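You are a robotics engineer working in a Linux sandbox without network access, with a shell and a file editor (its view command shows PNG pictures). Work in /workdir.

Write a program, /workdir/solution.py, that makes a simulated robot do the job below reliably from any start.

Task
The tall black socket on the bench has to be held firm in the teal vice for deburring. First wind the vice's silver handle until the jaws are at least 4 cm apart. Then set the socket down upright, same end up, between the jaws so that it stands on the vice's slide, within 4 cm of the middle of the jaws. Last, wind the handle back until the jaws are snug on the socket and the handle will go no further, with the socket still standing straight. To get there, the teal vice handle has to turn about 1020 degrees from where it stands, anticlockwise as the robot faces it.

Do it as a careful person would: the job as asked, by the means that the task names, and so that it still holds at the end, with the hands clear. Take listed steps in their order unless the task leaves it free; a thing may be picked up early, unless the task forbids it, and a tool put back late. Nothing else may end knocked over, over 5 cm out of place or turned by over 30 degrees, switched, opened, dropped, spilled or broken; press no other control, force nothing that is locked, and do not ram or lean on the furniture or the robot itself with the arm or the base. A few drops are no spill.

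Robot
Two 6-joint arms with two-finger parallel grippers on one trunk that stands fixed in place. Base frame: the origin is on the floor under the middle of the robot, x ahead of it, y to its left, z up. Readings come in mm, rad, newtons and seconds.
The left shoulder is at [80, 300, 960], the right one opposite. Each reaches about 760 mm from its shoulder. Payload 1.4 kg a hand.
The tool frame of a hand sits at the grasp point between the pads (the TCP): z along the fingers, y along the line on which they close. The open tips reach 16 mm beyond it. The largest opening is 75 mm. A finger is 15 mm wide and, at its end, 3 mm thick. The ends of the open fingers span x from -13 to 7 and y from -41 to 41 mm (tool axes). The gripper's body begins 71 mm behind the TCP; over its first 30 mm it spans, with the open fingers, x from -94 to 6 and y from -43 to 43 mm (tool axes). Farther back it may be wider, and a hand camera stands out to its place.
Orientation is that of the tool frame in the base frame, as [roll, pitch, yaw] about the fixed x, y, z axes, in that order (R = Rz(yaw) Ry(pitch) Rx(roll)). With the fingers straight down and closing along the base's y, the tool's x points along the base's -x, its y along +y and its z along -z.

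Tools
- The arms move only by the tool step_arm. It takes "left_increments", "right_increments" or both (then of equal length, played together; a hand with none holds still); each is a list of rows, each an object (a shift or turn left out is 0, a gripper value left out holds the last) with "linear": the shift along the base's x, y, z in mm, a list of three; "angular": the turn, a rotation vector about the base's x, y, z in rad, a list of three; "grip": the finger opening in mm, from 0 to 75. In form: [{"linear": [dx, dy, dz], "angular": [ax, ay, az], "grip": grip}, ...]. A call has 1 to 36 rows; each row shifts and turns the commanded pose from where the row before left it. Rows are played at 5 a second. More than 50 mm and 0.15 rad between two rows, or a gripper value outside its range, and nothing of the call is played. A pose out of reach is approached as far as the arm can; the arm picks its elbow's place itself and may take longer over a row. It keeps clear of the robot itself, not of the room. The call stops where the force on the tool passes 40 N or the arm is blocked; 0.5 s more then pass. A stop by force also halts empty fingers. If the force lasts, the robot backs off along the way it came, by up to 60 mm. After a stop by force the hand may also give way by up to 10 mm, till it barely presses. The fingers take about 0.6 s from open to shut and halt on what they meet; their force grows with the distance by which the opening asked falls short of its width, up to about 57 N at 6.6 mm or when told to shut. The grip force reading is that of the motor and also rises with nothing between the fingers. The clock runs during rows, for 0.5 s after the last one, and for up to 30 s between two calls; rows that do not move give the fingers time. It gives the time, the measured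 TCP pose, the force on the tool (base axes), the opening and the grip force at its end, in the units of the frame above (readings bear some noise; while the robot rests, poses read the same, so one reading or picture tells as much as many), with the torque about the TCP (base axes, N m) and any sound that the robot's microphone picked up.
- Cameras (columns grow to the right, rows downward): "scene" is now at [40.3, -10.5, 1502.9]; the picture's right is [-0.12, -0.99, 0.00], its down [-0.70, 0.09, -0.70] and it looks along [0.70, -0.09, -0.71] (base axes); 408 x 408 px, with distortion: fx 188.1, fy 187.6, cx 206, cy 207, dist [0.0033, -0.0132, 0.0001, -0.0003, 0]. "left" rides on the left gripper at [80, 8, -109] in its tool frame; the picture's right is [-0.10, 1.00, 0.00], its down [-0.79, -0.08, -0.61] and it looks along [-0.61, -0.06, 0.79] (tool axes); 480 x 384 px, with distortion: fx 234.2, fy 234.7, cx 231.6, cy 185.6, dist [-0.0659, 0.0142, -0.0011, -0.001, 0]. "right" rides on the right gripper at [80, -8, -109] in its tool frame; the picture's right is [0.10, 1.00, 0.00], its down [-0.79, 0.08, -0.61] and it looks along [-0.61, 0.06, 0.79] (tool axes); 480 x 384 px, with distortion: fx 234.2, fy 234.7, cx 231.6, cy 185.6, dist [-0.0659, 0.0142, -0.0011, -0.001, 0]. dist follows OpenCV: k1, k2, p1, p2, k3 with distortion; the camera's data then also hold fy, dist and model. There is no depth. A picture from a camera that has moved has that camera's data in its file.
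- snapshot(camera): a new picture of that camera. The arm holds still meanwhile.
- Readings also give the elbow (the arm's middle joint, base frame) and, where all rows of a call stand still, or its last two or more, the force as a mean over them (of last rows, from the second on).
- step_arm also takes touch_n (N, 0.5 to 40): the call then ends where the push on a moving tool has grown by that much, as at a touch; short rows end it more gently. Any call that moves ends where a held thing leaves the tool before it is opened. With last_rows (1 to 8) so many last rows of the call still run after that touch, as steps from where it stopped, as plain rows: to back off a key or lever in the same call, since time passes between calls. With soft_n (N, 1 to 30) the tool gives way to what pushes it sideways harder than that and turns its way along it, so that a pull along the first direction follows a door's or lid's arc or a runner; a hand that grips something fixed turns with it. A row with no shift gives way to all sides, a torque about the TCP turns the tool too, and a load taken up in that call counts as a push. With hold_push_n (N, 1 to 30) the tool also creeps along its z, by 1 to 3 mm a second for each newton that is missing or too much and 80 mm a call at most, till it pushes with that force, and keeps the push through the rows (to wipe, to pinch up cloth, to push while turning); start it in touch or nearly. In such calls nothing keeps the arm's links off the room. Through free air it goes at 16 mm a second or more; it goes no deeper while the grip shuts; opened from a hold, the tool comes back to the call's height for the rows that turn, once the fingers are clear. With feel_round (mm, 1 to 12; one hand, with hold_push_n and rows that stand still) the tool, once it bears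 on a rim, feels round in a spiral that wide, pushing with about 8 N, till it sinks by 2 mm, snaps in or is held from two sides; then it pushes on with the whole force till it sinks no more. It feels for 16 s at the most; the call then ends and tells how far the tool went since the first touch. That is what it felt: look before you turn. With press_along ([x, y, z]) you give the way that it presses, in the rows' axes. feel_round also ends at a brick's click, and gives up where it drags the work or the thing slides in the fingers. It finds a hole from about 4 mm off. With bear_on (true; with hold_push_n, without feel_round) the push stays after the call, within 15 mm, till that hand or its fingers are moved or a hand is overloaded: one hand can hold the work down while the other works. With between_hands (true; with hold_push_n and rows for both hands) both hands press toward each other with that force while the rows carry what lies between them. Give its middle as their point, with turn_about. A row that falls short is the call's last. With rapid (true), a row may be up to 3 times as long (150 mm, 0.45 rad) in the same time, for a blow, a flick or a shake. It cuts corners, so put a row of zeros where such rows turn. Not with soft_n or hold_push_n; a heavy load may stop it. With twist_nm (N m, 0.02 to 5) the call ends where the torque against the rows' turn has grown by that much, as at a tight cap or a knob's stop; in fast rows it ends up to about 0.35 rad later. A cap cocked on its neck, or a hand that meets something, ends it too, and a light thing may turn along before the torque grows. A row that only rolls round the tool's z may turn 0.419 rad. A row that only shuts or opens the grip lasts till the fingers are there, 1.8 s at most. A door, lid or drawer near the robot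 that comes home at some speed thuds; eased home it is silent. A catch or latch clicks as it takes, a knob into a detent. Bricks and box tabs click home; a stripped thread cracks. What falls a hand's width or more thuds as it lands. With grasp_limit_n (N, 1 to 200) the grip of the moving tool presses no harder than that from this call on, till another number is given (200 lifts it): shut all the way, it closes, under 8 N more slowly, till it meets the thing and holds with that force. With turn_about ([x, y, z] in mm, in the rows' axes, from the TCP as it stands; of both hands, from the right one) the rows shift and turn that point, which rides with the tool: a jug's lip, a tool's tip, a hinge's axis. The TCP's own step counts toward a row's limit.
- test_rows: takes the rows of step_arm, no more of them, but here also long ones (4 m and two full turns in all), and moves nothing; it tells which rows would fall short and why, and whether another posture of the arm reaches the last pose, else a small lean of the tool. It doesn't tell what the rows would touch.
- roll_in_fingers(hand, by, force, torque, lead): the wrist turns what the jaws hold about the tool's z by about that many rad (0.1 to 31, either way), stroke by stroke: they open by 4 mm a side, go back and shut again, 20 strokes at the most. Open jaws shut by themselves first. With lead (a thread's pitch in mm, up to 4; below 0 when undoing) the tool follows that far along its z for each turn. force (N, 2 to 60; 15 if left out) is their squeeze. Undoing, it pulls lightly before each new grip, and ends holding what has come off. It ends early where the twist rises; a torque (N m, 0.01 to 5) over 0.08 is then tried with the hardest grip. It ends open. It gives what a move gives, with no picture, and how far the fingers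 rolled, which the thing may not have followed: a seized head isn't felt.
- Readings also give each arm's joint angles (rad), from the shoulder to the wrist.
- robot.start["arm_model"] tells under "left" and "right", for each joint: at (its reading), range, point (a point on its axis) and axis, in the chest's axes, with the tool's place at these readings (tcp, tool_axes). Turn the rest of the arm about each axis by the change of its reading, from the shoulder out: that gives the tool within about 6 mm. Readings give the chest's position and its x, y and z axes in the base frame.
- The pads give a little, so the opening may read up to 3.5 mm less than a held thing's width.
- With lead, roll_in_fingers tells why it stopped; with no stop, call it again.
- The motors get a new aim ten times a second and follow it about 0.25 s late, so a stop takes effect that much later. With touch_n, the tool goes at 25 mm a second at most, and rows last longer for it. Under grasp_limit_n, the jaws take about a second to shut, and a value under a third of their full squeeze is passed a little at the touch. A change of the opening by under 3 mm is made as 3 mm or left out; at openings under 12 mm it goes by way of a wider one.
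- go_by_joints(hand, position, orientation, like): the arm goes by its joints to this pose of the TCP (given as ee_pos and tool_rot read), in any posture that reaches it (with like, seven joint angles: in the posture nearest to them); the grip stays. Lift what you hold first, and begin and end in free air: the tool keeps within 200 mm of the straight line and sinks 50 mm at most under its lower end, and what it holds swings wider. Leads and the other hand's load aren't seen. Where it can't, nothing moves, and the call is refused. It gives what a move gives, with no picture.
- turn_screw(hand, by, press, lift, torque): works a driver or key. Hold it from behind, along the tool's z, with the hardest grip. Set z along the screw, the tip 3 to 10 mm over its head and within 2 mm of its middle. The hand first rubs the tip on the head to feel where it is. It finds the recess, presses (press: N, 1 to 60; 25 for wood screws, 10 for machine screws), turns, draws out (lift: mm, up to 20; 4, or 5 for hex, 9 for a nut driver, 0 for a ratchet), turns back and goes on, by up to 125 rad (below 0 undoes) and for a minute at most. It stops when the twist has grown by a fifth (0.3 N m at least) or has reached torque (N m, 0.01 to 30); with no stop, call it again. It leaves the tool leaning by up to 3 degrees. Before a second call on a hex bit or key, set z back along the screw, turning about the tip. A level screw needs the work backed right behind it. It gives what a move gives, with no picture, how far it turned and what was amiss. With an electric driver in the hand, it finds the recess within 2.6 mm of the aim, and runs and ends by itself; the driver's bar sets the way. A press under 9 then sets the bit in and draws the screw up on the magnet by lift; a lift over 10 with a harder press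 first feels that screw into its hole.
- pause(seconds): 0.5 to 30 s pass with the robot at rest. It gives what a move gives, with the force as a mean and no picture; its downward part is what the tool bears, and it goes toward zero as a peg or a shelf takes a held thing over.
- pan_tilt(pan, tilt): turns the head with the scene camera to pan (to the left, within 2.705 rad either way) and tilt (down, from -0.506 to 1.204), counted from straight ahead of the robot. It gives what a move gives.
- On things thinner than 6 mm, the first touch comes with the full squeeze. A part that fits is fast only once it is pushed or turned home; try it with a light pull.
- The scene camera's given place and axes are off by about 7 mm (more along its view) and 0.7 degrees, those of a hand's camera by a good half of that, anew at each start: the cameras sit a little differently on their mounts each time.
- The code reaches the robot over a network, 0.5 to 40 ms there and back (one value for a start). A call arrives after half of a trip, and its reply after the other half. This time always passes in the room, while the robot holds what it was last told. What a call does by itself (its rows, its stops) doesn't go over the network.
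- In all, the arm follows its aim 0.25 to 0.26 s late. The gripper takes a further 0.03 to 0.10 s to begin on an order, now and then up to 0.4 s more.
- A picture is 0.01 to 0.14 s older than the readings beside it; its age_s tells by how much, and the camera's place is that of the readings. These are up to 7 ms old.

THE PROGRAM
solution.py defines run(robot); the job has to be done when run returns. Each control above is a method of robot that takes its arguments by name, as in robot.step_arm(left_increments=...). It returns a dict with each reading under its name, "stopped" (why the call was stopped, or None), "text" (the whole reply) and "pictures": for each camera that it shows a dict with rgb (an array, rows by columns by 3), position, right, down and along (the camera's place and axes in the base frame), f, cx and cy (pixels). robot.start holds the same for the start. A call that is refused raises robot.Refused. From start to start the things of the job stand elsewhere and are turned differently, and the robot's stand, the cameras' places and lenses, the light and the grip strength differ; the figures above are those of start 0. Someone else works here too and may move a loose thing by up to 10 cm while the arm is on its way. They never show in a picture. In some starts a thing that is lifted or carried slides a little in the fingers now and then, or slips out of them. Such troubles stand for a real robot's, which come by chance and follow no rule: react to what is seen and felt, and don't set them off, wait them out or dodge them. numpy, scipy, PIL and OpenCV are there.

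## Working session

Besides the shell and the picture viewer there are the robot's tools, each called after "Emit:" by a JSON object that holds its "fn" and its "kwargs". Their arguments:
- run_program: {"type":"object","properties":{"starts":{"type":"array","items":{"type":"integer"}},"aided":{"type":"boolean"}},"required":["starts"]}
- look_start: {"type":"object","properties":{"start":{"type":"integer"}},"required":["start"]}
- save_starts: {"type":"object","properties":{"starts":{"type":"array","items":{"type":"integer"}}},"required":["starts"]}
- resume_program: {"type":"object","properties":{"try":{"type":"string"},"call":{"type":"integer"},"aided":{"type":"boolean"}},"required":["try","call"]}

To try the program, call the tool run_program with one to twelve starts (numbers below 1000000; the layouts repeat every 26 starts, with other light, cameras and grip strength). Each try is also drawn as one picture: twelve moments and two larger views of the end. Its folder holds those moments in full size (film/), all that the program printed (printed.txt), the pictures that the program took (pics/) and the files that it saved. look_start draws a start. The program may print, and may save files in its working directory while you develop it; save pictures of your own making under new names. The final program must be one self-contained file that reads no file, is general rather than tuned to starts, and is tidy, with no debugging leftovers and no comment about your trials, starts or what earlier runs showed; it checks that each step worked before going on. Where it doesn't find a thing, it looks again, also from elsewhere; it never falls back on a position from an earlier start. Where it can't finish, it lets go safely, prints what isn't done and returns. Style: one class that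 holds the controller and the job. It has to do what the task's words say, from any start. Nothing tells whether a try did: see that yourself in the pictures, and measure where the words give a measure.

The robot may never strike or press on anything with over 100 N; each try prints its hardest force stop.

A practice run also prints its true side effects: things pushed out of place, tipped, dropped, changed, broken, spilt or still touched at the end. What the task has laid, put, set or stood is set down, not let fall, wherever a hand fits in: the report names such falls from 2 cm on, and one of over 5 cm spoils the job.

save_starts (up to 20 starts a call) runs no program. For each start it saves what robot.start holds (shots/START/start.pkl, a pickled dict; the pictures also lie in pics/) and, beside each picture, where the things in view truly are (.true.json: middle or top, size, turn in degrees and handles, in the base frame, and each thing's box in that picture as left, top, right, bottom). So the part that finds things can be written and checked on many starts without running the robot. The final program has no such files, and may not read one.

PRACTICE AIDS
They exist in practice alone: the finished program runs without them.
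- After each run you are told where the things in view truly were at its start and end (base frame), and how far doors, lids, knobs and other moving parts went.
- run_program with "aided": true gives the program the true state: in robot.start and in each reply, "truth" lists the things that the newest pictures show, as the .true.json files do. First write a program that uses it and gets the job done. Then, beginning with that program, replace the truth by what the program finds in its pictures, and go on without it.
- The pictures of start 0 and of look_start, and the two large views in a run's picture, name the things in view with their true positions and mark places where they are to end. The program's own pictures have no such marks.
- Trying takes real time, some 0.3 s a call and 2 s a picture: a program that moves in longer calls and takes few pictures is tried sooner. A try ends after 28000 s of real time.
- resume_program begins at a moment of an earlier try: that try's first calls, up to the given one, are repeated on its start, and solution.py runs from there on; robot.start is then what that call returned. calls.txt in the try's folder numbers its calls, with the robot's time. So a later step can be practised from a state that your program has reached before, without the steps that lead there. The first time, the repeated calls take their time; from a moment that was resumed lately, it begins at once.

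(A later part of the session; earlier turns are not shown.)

View /workdir/m1.png

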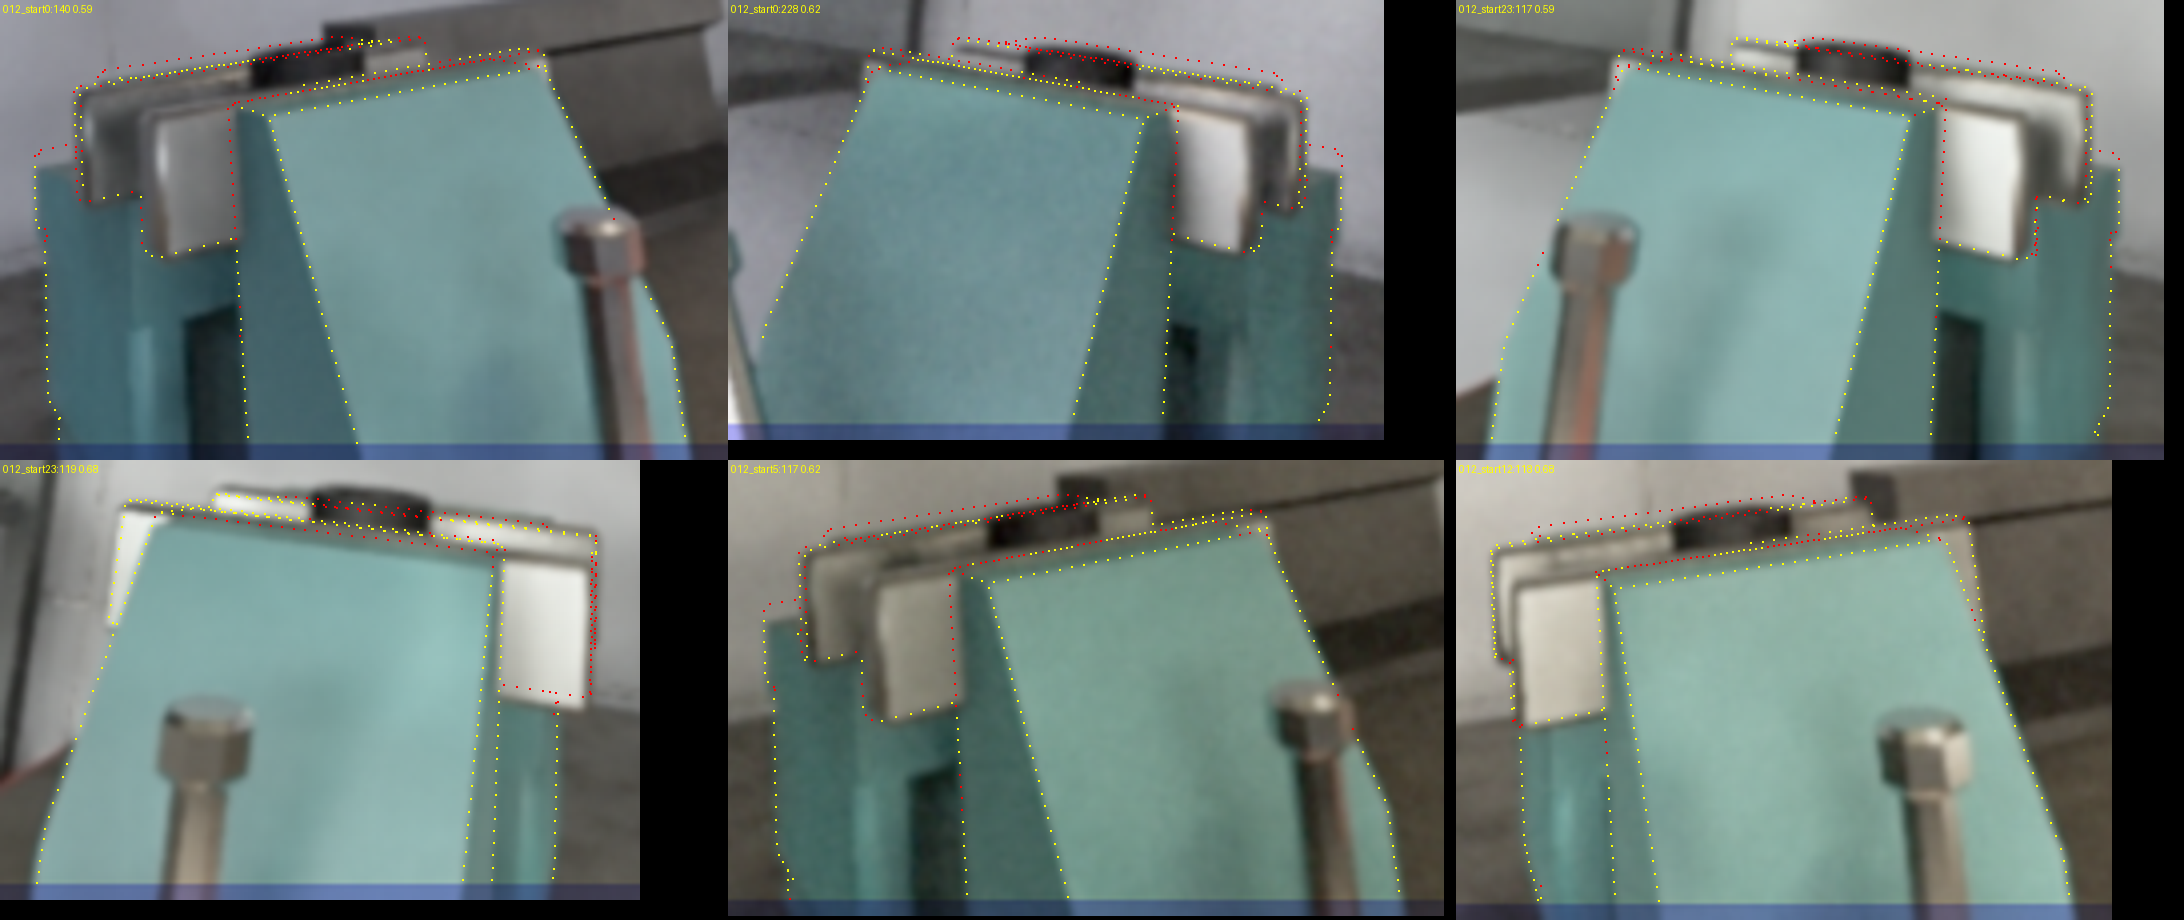

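```bash
cd /workdir && wc -l src/*.py && cat src/a_head.py src/b_geometry.py
```

```text
   49 src/a_head.py
  179 src/b_geometry.py
  302 src/c_vision.py
  530 src/d_job.py
 1060 total
"""Clamp the tall black socket in the teal bench vice.

The vice is found with the head camera. From then on every approach is corrected from a
hand camera's picture, into which a solid model of the vice or of the socket is fitted.

Lengths are in mm and poses are 4 x 4 matrices. The vice frame has its origin on the bench
under the middle of the fixed jaw's face, x pointing away from the handle and z up.
"""
from itertools import product
from types import SimpleNamespace as Record

import cv2
import numpy as np
from scipy.spatial import ConvexHull
from scipy.spatial.transform import Rotation
from scipy.stats import theilslopes

X, Y, Z = np.eye(3)
DEG = np.pi / 180
SIDES = {"left": 1, "right": -1}

# The vice and the socket.
JAW_TOP, JAW_HALF_WIDTH, SLIDE_TOP = 164.5, 60.0, 97.0
SCREW_HEIGHT, BAR_X = 75.0, -83.5
GAP_PER_RAD = 6.0 / (2 * np.pi)
OPENING_TURN, WIDE_GAP = 1020 * DEG, 47.0
SOCKET_RADIUS, SOCKET_LENGTH, SOCKET_WEIGHT = 17.4, 75.0, 3.0

# The arms: the six joints that move, their lag from friction (rad) and their give (rad per N m).
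JOINTS = [0, 1, 3, 4, 5, 6]
FRICTION = np.array([2.0, 12.5, 7.5, 8.5, 6.0, 4.0]) / 1000
GIVE = np.array([0.0135, 0.0135, 0.013, 0.095, 0.095, 0.095])
LEAST_ELBOW, EASY_ELBOW = 0.55, 1.05
ROLL_AXIS = np.array([-44.0, 0.0, 0.0])
PARKING = np.array([[0.0, -0.55, 2.0, 1.15, 1.57, 0.0], [-0.5, -0.55, 2.0, 1.15, 1.57, 0.0]])
REACHING = np.array([0.0, 0.8, 1.3, 0.0, 1.57, 0.0])

# Working the handle and gripping the socket.
STAND_OFF, BAR_OPENING, WIDEST_ROLL, TIGHT_LAG = 40.0, 40.0, 105 * DEG, 7 * DEG
GRIP_LENGTH, ENTRY_LIFT = 17.0, 12.0
CLEAR_X = -230.0

# A finger as its camera sees it, in the tool frame, with y counted from the pad.
FINGER = np.array([(7, 21.7, -44), (7, 17.5, -34), (7, 13.3, -24), (7, 8.85, -14), (7, 6.05, -4),
                   (7, 4.5, 6), (7, 2.5, 16), (7, 0, 16), (-4, 0, 17.2), (-15, 0, 4.8),
                   (-30, 0, -18), (-45, 0, -41), (-60, 0, -51)]) - (0.3, 0.3, 2.1)

# Pixels by which a dark thing's outline lies inside its true one.
BLUR = 0.3


# ---------------------------------------------------------------- geometry

def turn(vector):
    return cv2.Rodrigues(np.asarray(vector, float))[0]


def turn_between(first, second):
    """The rotation vector that takes the orientation of one pose to that of another."""
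    return Rotation.from_matrix(second[:3, :3] @ first[:3, :3].T).as_rotvec()


def make_pose(position, axes):
    pose = np.eye(4)
    pose[:3, :3], pose[:3, 3] = axes, position
    return pose


def shifted(pose, shift, rotation=(0, 0, 0)):
    return make_pose(pose[:3, 3] + shift, turn(rotation) @ pose[:3, :3])


def apply(pose, points):
    return np.asarray(points, float) @ pose[:3, :3].T + pose[:3, 3]


def unit(vectors):
    return vectors / (np.linalg.norm(vectors, axis=-1, keepdims=True) + 1e-12)


def hand_axes(heading, pitch, roll=0.0):
    """Tool axes for fingers that point along a heading, pitched down, with the camera below."""
    return turn(Z * heading) @ turn(Y * pitch) @ turn(X * roll) @ np.array([-Z, Y, X]).T


def solid(kind, corners, moves=False):
    """A convex solid: its bounding planes, its edges and the normals beside each edge."""
    corners = np.array(corners, float)
    hull = ConvexHull(corners)
    planes = hull.equations
    edges = np.array([(*np.delete(hull.simplices[face], k), face, other)
                      for face, others in enumerate(hull.neighbors) for k, other in enumerate(others)
                      if other > face and planes[face, :3] @ planes[other, :3] < 0.9999])
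    distinct = np.unique(planes.round(3), axis=0, return_index=True)[1]
    return Record(kind=kind, moves=moves, corners=corners, planes=planes[distinct],
                  edges=corners[edges[:, :2]], normals=planes[edges[:, 2:], :3])


def prism(profile, half_width):
    return np.array([(x, y, z) for x, z in profile for y in (-half_width, half_width)])


def block(x0, x1, half_width, z0, z1):
    return prism(product((x0, x1), (z0, z1)), half_width)


def rod(start, end, radius, across, sides=16):
    angles = np.arange(sides) * 2 * np.pi / sides
    other = np.cross(unit(np.subtract(end, start)), across)
    ring = radius * (np.outer(np.cos(angles), across) + np.outer(np.sin(angles), other))
    return np.vstack([ring + start, ring + end])


def bar_direction(angle):
    """Along the handle's bar; the angle grows clockwise, from 0 with the bar upright."""
    return turn(X * angle) @ -Z


def vice_solids(gap, angle=None, bench_edge=None):
    """The vice, with the handle's bar and the bench where these are known."""
    hub = Z * SCREW_HEIGHT
    moving = [("teal", prism([(-60, 48), (-60, 109.6), (-30.4, JAW_TOP), (-8.2, JAW_TOP), (-8.2, 48)], 40)),
              ("steel", block(-8.2, 0, JAW_HALF_WIDTH, 135, JAW_TOP)),
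              ("handle", rod(hub - 95 * X, hub - 60 * X, 14, Z))]
    if angle is not None:
        half = 69 * bar_direction(angle)
        moving.append(("handle", rod(hub + BAR_X * X - half, hub + BAR_X * X + half, 6, X, 8)))
    fixed = [("dark", block(-8.2 - gap, 12, 21, 47.3, SLIDE_TOP - 0.5)),
             ("steel", block(1.2, 7.6, JAW_HALF_WIDTH, 135, JAW_TOP)),
             ("teal", prism([(7.6, 44), (7.6, JAW_TOP), (35, JAW_TOP), (57.7, 126), (57.7, 44)], 44.8)),
             ("teal", block(9, 113.5, 44.8, 44, 126)),
             ("teal", block(57.7, 128.5, 44.8, 99, 126)),
             ("teal", block(-8.4, 122, 39, 24.5, 38)),
             ("teal", rod((39.2, 0, 0), (39.2, 0, 18), 74.5, X))]
    if bench_edge is not None:
        fixed.append(("bench", block(bench_edge, 600, 1000, -400, -0.5)))
    return ([solid(kind, corners - gap * X, True) for kind, corners in moving]
            + [solid(kind, corners) for kind, corners in fixed])


def ray_depths(solids, eye, rays):
    """For each solid and each ray, how many of the ray's lengths it takes to meet the solid."""
    depths = []
    for body in solids:
        slope = rays @ body.planes[:, :3].T + 1e-12
        meet = -(body.planes[:, :3] @ eye + body.planes[:, 3]) / slope
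        enter = np.where(slope < 0, meet, -np.inf).max(-1)
        leave = np.where(slope > 0, meet, np.inf).min(-1)
        depths.append(np.where((enter < leave) & (enter > 0), enter, np.inf))
    return np.array(depths)


def clearance(solids, points):
    return min((points @ body.planes[:, :3].T + body.planes[:, 3]).max(-1).min() for body in solids)


def socket_outline(middles, axes, eye, shift=0.0):
    """Points round the outline of sockets as seen from the eye: two flanks, two ends, 8 points each."""
    middles, axes = middles[..., None, :], axes[..., None, :]
    height = ((eye - middles) * axes).sum(-1, keepdims=True)
    level = eye - middles - height * axes
    toward, aside = unit(level), unit(np.cross(axes, level))
    graze = np.arccos(np.clip(SOCKET_RADIUS / np.linalg.norm(level, axis=-1, keepdims=True), 0, 1))
    steps = np.linspace(-0.85, 0.85, 8)[:, None] + shift
    half = SOCKET_LENGTH / 2
    pieces = []
    for sign in (1, -1):
        arc = np.where(sign * height > half, np.pi + steps * (np.pi - graze), -steps * graze) * sign
        for angle, along in ((sign * graze, sign * steps * half), (arc, sign * half)):
            pieces.append(middles + along * axes + SOCKET_RADIUS * (np.cos(angle) * toward + np.sin(angle) * aside))
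    return np.concatenate(pieces, axis=-2)


def about_roll_axis(pose, shift, rotation):
    """A tool pose, turned about the wrist's roll axis where that passes the pads, and shifted."""
    axes = turn(rotation) @ pose[:3, :3]
    return make_pose(apply(pose, ROLL_AXIS) + shift - axes @ ROLL_AXIS, axes)


def pose_gap(first, second):
    """The shift and rotation with which about_roll_axis takes one tool pose to another."""
    return apply(second, ROLL_AXIS) - apply(first, ROLL_AXIS), turn_between(first, second)


def poses_between(first, second, step, angle, least=1):
    shift, rotation = pose_gap(first, second)
    count = int(max(np.linalg.norm(shift) // step + 1, np.linalg.norm(rotation) // angle + 1, least))
    return [about_roll_axis(first, shift * part, rotation * part) for part in np.arange(1, count + 1) / count]


def arm_pose(arm, joints):
    """The tool's pose at these joint angles, and its Jacobian."""
    link, axes, points = np.eye(4), [], []
    for axis, point, angle in zip(arm.axes, arm.points, joints - arm.rest):
        axes.append(link[:3, :3] @ axis)
        points.append(apply(link, point))
        rotation = turn(axis * angle)
        link = link @ make_pose(point - rotation @ point, rotation)
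    pose = link @ arm.tool
    return pose, np.c_[np.cross(axes, pose[:3, 3] - np.array(points)), axes].T


def arm_joints(arm, pose, joints):
    """The joint angles near these that come closest to a pose, and by how many mm they miss it."""
    scale = np.array([1, 1, 1, 200, 200, 200.0])
    low, high = arm.limits.T + ((0.05,), (-0.05,))
    low[2] = 0.2
    joints = np.clip(joints, low, high)
    for _ in range(40):
        reached, jacobian = arm_pose(arm, joints)
        miss = np.r_[pose[:3, 3] - reached[:3, 3], turn_between(reached, pose)] * scale
        slopes = jacobian.T * scale
        pull = slopes @ miss
        slopes[((joints <= low) & (pull < 0)) | ((joints >= high) & (pull > 0))] = 0
        change = np.linalg.solve(slopes @ slopes.T + 50 * np.eye(6), slopes @ miss)
        if np.abs(change).max() < 1e-4:
            break
        joints = np.clip(joints + change * min(1, 0.4 / np.abs(change).max()), low, high)
    return joints, np.linalg.norm(miss)


def hand_points(opening, side):
    """Points on the parts of a hand that hang lowest: the fingers' lower edges, and body and camera."""
    edge = np.array([np.interp(np.arange(-44, 17, 2), FINGER[:7, 2], FINGER[:7, k]) for k in range(3)]).T
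    edge = np.vstack([edge * (1, part, 1) for part in (0, 0.5, 1)]) + Y * opening / 2
    body = list(product([6], (-43, 0, 43), (-71, -101, -130))) + [(30, 0, -115), (55, 0, -112)]
    camera = np.array(list(product((-13, 13), repeat=3))) + (80, 8 * side, -109)
    return np.vstack([edge, edge * (1, -1, 1)]), np.vstack([body, camera])
```

```bash
cd /workdir && cat src/c_vision.py
```

```text
# ---------------------------------------------------------------- pictures

def make_view(picture):
    """An undistorted picture with its colour cues, its camera's pose as read, and where it is blind."""
    focal, centre = np.array([picture["f"], picture["fy"]]), np.array([picture["cx"], picture["cy"]])
    matrix = np.vstack([np.c_[np.diag(focal), centre], Z])
    rgb = cv2.undistort(picture["rgb"], matrix, np.array(picture["dist"], float)).astype(np.float32)
    rgb = cv2.GaussianBlur(rgb, (0, 0), 0.6)
    soft = cv2.GaussianBlur(rgb, (0, 0), 0.8) + 12
    axes = Rotation.from_matrix(np.array([picture["right"], picture["down"], picture["along"]]).T).as_matrix()
    return Record(rgb=rgb, light=np.log(rgb.mean(2) + 8), focal=focal, centre=centre,
                  teal=np.log((0.7 * soft[..., 1] + 0.3 * soft[..., 2]) / soft[..., 0]),
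                  pose=make_pose(picture["position"], axes),
                  blind=np.pad(np.zeros(np.subtract(rgb.shape[:2], 8), np.uint8), 4, constant_values=1))


def project(view, camera, points):
    local = (points - camera[:3, 3]) @ camera[:3, :3]
    return local[..., :2] / np.maximum(local[..., 2:], 1) * view.focal + view.centre


def pixel_rays(view, camera, pixels):
    return np.c_[(pixels - view.centre) / view.focal, np.ones(len(pixels))] @ camera[:3, :3].T


def sample(image, pixels):
    """The image's values at the nearest pixels."""
    column, row = np.moveaxis(np.clip(pixels + 0.5, 0, np.subtract(image.shape[1::-1], 1)).astype(int), -1, 0)
    return image[row, column]


def normals_of(pixels, ahead):
    return unit(ahead - pixels)[..., ::-1] * (1, -1)


def find_edges(view, pixels, normals, reach, rise=None, cue=None):
    """How far along its normal each pixel's edge lies, and how clear that edge is (0 to 1).

    Where rise is not 0, only an edge at which the cue changes that way counts.
    """
    steps = np.arange(-reach - 2, reach + 2.01, 0.25)
    lines = (pixels[:, None] + steps[:, None] * normals[:, None]).astype(np.float32)
    colours = cv2.remap(view.rgb, lines, None, cv2.INTER_LINEAR, borderMode=cv2.BORDER_REPLICATE)
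    contrast = np.linalg.norm(colours[:, 11:-5] - colours[:, 5:-11], axis=2)
    steps = steps[8:-8]
    merit = np.sqrt(contrast) * np.exp(-(steps / reach) ** 2 / 2)
    if cue is not None:
        values = cv2.remap(cue, lines, None, cv2.INTER_LINEAR, borderMode=cv2.BORDER_REPLICATE)
        agrees = np.clip((values[:, 16:] - values[:, :-16]) * rise[:, None] / 0.2, 0.02, 1)
        merit *= np.where(rise[:, None] != 0, agrees, 1)
    contrast *= np.abs(steps - steps[merit.argmax(1), None]) < 1.6
    crest = np.maximum(contrast - 0.7 * contrast.max(1, keepdims=True), 0) + 1e-9
    return (crest * steps).sum(1) / crest.sum(1), np.clip(merit.max(1) / 4, 0, 1)


def fit_edges(place, targets, normals, weights, values, spread, reach):
    """The values for which place(values) lies on the edges found; spread holds them near zero."""
    def misses(trial):
        return ((place(trial) - targets) * normals).sum(1)

    for _ in range(8):
        miss = misses(values)
        slopes = np.array([misses(values + step) - miss for step in np.diag(spread) / 100]) * 100
        excess = 1 + (4 * miss * weights / reach) ** 2
        pulls = slopes * weights ** 2 / (np.sqrt(excess) if reach > 5 else excess)
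        values = values - spread * np.linalg.solve(pulls @ slopes.T + np.eye(len(values)) / 2,
                                                   pulls @ miss + values / spread / 2)
    return values, np.abs(misses(values))


def finger_outline(opening, side):
    return (FINGER + Y * opening / 2) * (1, side, 1)


def fit_mount(view, mount, opening):
    """The camera's true pose in the tool frame, from the fingers' outline, and the share that fits."""
    fingers = [finger_outline(opening, side) for side in (1, -1)]
    starts, runs = np.vstack([f[:-1] for f in fingers]), np.vstack([np.diff(f, axis=0) for f in fingers])
    points = np.vstack([starts + runs * part for part in (0.17, 0.5, 0.83)])
    normals = normals_of(project(view, mount, points), project(view, mount, points + np.tile(runs, (3, 1)) / 100))
    shifts = np.array(list(product(range(-10, 11), range(-10, 11), range(-18, 19, 3)))) @ mount[:3, :3].T
    pixels = project(view, mount, points - shifts[:, None])
    contrast = np.abs(sample(view.light, pixels + 1.5 * normals) - sample(view.light, pixels - 1.5 * normals))
    shift = shifts[np.minimum(contrast, 0.3).sum(1).argmax()]

    def place(values):
        return project(view, mount, points - values)

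    for reach in (4, 3, 2):
        offsets, weights = find_edges(view, place(shift), normals, reach)
        shift, misses = fit_edges(place, place(shift) + offsets[:, None] * normals, normals, weights,
                                  shift, np.full(3, 10.0), reach)
    return shifted(mount, shift), np.mean((misses < 0.7) & (weights > 0.4))


def blind_to(view, camera, points):
    """Marks the part of the picture that is taken up by the convex body with these points."""
    hull = cv2.convexHull(project(view, camera, points).round().astype(np.int32))
    cv2.fillConvexPoly(view.blind, hull, 1)
    cv2.polylines(view.blind, [hull], True, 1, 6)


def blind_to_gripper(view, mount, opening):
    for side in (1, -1):
        finger = finger_outline(opening, side)
        base = np.array([(7, opening / 2 + 29, -60), (-60, opening / 2 + 29, -70)]) * (1, side, 1)
        blind_to(view, mount, finger[3:11])
        blind_to(view, mount, np.vstack([finger[:4], finger[10:], base]))
    view.blind[int(project(view, mount, np.array([-45.0, 0.0, -48.0]))[1]) - 4:] = 1


def kinds_at(view, camera, solids, pixels):
    depths = ray_depths(solids, camera[:3, 3], pixel_rays(view, camera, pixels))
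    return np.where(np.isfinite(depths.min(0)), np.array([body.kind for body in solids])[depths.argmin(0)], "")


def vice_edges(view, camera, solids):
    """Points on the vice's edges that this camera can see, with the way that teal changes across them."""
    eye, parts = camera[:3, 3], []
    for number, body in enumerate(solids):
        if body.kind in ("handle", "bench"):
            continue
        facing = np.einsum("ekj,ej->ek", body.normals, eye - body.edges[:, 0]) > 0
        sharp = (body.normals[:, 0] * body.normals[:, 1]).sum(1) < 0.7
        for start, end in body.edges[(facing[:, 0] != facing[:, 1]) | (facing.all(1) & sharp)]:
            count = int(min(np.linalg.norm(np.subtract(*project(view, camera, np.array([start, end])))) / 3, 50)) + 1
            points = start + np.outer((np.arange(count) + 0.5) / count, end - start)
            parts.append(np.c_[points, points + unit(end - start), np.full(count, number)])
    points, ahead, numbers = np.split(np.vstack(parts), [3, 6], axis=1)
    numbers = numbers[:, 0].astype(int)
    pixels = project(view, camera, points)
    normals = normals_of(pixels, project(view, camera, ahead))
    before, beyond = (kinds_at(view, camera, solids, pixels + side * normals) for side in (-1.5, 1.5))
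    seen = ((ray_depths(solids, eye, points - eye).min(0) > 0.995) & ((points - eye) @ camera[:3, 2] > 20)
            & (sample(view.blind, pixels) == 0) & ((before != beyond) | (numbers == 0))
            & (before != "handle") & (beyond != "handle"))
    return Record(points=points[seen], pixels=pixels[seen], normals=normals[seen],
                  rise=((beyond == "teal") * 1.0 - (before == "teal"))[seen],
                  moves=np.array([body.moves for body in solids])[numbers[seen]],
                  trust=np.array([1.0 if body.kind == "teal" else 0.5 for body in solids])[numbers[seen]])


def teal_map(view):
    """From -1 where the picture is surely not teal to 1 where it is; 0 where it is blind."""
    cast = np.clip(np.median(view.teal[view.light > np.median(view.light)]), -0.1, 0.1)
    return (np.clip((view.teal - cast / 2 - 0.17) / 0.08, -1, 1) * (view.blind == 0)).astype(np.float32)


def red_pixels(view):
    """Where the picture shows the bench's red edge."""
    return view.rgb[..., 0] + 10 > 1.7 * (view.rgb[..., 1:].max(2) + 10)


def match_teal(view, camera, solids, reach, step):
    """The turn, scale and shift in the picture that lay the vice's teal parts best on its teal pixels."""
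    teal = teal_map(view)[::step, ::step]
    grid = np.indices(teal.shape)[::-1].reshape(2, -1).T * step
    drawn = (kinds_at(view, camera, solids, grid) == "teal").reshape(teal.shape).astype(np.float32)
    if not drawn.any():
        return np.eye(2, 3)
    pattern = 2 * drawn - cv2.dilate(drawn, np.ones((9, 9)))
    middle, matches = tuple(np.argwhere(drawn).mean(0)[::-1]), []
    for degrees, scale in product((0, -3, 3, -6, 6), (1, 0.94, 1.06, 0.88, 1.13)):
        warp = cv2.getRotationMatrix2D(middle, degrees, scale)
        fits = cv2.matchTemplate(np.pad(teal, reach // step), cv2.warpAffine(pattern, warp, teal.shape[::-1]),
                                 cv2.TM_CCORR)
        _, best, _, corner = cv2.minMaxLoc(fits)
        warp[:, 2] = (warp[:, 2] + corner - reach // step) * step
        matches.append((best / scale, warp))
    return max(matches, key=lambda match: match[0])[1]


def fit_vice(view, camera, gap, shapes, spread, search=0, step=2):
    """Fits the camera's pose in the vice frame and the jaws' gap, starting from these.

    shapes(gap) gives the solids; spread is how far position, orientation and gap may be off;
    search is how many pixels round the expected place the vice is looked for first.
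    """
    def place(values):
        return project(view, shifted(camera, values[:3], values[3:6]),
                       edges.points - np.outer(edges.moves, X) * (values[6] - fitted[6]))

    fitted, share = np.zeros(7), 0.0
    for reach in ((0,) if search else ()) + (7, 5, 3, 2, 2):
        edges = vice_edges(view, shifted(camera, fitted[:3], fitted[3:6]), shapes(gap + fitted[6]))
        if len(edges.points) < 20:
            return Record(camera=camera, gap=gap, share=0.0, count=0)
        if reach:
            reach = reach * step / 2 + (step < 2)
            offsets, weights = find_edges(view, edges.pixels, edges.normals, reach, edges.rise, view.teal)
        else:
            warp = match_teal(view, camera, shapes(gap), search, step)
            offsets = ((edges.pixels @ warp[:, :2].T + warp[:, 2] - edges.pixels) * edges.normals).sum(1)
            weights, reach = np.full(len(offsets), 0.1), 20
        fitted, misses = fit_edges(place, edges.pixels + offsets[:, None] * edges.normals, edges.normals,
                                   weights * edges.trust, fitted, np.asarray(spread, float), reach)
        share = np.average((misses < 1) & (weights > 0.3), weights=edges.trust)
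    return Record(camera=shifted(camera, fitted[:3], fitted[3:6]), gap=gap + fitted[6], share=share,
                  count=len(edges.points))


def fit_bar(view, camera, gap, angles):
    """Which of these angles the handle's bar has, and how clearly it shows (0 to 1)."""
    spots = np.r_[np.arange(-60, -17, 3), np.arange(18, 61, 3)][:, None]
    along = np.array([bar_direction(angle) for angle in angles])[:, None]
    points = (BAR_X - gap) * X + SCREW_HEIGHT * Z + spots * along
    aside = unit(np.cross(along, points - camera[:3, 3]))
    pixels = project(view, camera, points + np.array([-7.5, -2.5, 0, 2.5, 7.5])[:, None, None, None] * aside)
    colours = np.log(sample(view.rgb, pixels) + 12)
    contrast = np.minimum(*(np.linalg.norm(colours[1:4] - colours[side], axis=-1).mean(0) for side in (0, 4)))
    seen = sample(view.blind, pixels).max(0) == 0
    merit = (np.minimum(contrast, 0.6) / 0.6 * seen).sum(1) / np.maximum(seen.sum(1), 12)
    best = merit.argmax()
    crest = np.maximum(merit - 0.8 * merit[best], 1e-9) * (np.abs(angles - angles[best]) < 12 * DEG)
    return np.average(angles, weights=crest), merit[best]


def socket_edges(view, camera, middles, axes, solids=()):
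    """The outline's pixels, their outward normals and which of them nothing hides."""
    eye = camera[:3, 3]
    points = socket_outline(middles, axes, eye)
    pixels = project(view, camera, points)
    normals = normals_of(pixels, project(view, camera, socket_outline(middles, axes, eye, 0.01)))
    normals *= np.sign(((pixels - pixels.mean(-2, keepdims=True)) * normals).sum(-1, keepdims=True))
    seen = sample(view.blind, pixels) == 0
    if solids:
        seen &= ray_depths(solids, eye, points - eye).min(0) > 1
    return pixels, normals, seen


def search_socket(view, camera, middles, axes, solids=(), least_seen=16):
    """Which of these poses shows a dark socket against its surroundings best, and how well (up to 1)."""
    axes = np.broadcast_to(axes, middles.shape)
    depth = (middles - camera[:3, 3]) @ camera[:3, 2]
    core = project(view, camera, middles[:, None] + axes[:, None] * np.array([-30, 0, 20, 34])[:, None])
    dark = sample(view.light - cv2.blur(view.light, (71, 71)), core) < -0.15
    likely = np.flatnonzero((depth > 60) & (dark & (sample(view.blind, core) == 0)).any(1))
    if not len(likely):
        return middles[0], axes[0], 0.0
    merits = []
    for some in np.array_split(likely, len(likely) // 2000 + 1):
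        pixels, normals, seen = socket_edges(view, camera, middles[some], axes[some], solids)
        normals *= np.maximum(2.5 * view.focal[0] / depth[some], 1.3)[:, None, None]
        inner, outer = sample(view.light, pixels - normals), sample(view.light, pixels + normals)
        body = np.sort(np.where(seen, inner, np.inf), axis=1)[np.arange(len(some)), seen.sum(1) // 3]
        marks = np.clip((outer - inner) / 0.35, -1, 1) - np.clip(inner - body[:, None] - 0.35, 0, 0.5)
        merits.append((marks * seen).sum(1) / np.maximum(seen.sum(1), least_seen))
    merits = np.concatenate(merits)
    best = likely[merits.argmax()]
    return middles[best], axes[best], merits.max()


def fit_socket(view, camera, middle, axis, spread, solids=()):
    """Refines the socket's middle and axis; spread is how far each may be off."""
    def pose(values):
        return middle + values[:3], turn(values[3:]) @ axis

    def place(values):
        return project(view, camera, socket_outline(*pose(values), camera[:3, 3]))[seen]

    fitted, share = np.zeros(6), 0.0
    size = SOCKET_RADIUS * view.focal[0] / np.linalg.norm(middle - camera[:3, 3])
    for reach in np.clip(size * np.array([0.25, 0.15, 0.1, 0.05]), 1.5, 7).round():
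        pixels, normals, seen = socket_edges(view, camera, *pose(fitted), solids)
        if seen.sum() < 5:
            return Record(middle=middle, axis=axis, share=0.0)
        pixels, normals = pixels[seen], normals[seen]
        offsets, weights = find_edges(view, pixels, normals, reach, np.ones(len(pixels)), view.light)
        fitted, misses = fit_edges(place, pixels + (offsets[:, None] + BLUR) * normals, normals, weights,
                                   fitted, np.asarray(spread, float), reach)
        share = np.mean((misses < 1) & (weights > 0.3))
    return Record(middle=pose(fitted)[0], axis=pose(fitted)[1], share=share)


def find_vice(view):
    """The vice as a camera that looks down on it shows it: its frame, its gap and the bench's edge."""
    teal = (teal_map(view) > 0).astype(np.uint8)
    count, labels, stats, _ = cv2.connectedComponentsWithStats(cv2.dilate(teal, np.ones((11, 11))))
    if count < 2:
        return None
    patch = np.argwhere((labels == 1 + stats[1:, cv2.CC_STAT_AREA].argmax()) & (teal > 0))[:, ::-1]
    ray = unit(pixel_rays(view, view.pose, patch.mean(0, keepdims=True))[0])
    grid = np.indices((121, 121)).reshape(2, -1).T + patch.mean(0).round() - 60
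    distance, gap = 900.0, WIDE_GAP - OPENING_TURN * GAP_PER_RAD
    for _ in range(2):
        camera = make_pose((-20, 0, 105) - distance * ray, view.pose[:3, :3])
        distance *= np.sqrt(np.sum(kinds_at(view, camera, vice_solids(gap), grid) == "teal") / len(patch))
    fit = fit_vice(view, make_pose((-20, 0, 105) - distance * ray, view.pose[:3, :3]), gap, vice_solids,
                   [100, 100, 100, 0.002, 0.002, 0.05, 0.3], search=10, step=1)
    if fit.share < 0.5:
        return None
    origin = apply(view.pose @ np.linalg.inv(fit.camera), np.zeros(3))
    rays = pixel_rays(view, view.pose, np.argwhere(red_pixels(view))[:, ::-1])
    x, y, _ = (view.pose[:3, 3] - origin + rays * (origin[2] - view.pose[2, 3]) / rays[:, 2:]).T
    strips = [(np.abs(y - middle) < 8) & (np.abs(x + 150) < 150) for middle in range(-400, 151, 15)]
    rim = np.array([(y[strip].mean(), x[strip].max()) for strip in strips if strip.sum() > 5])
    if len(rim) < 10:
        return None
    slope, edge = theilslopes(rim[:, 1], rim[:, 0], method="joint")[:2]
    return Record(frame=make_pose(origin, turn(-Z * np.arctan(slope))), gap=fit.gap, bench_edge=edge, fit=fit)
```

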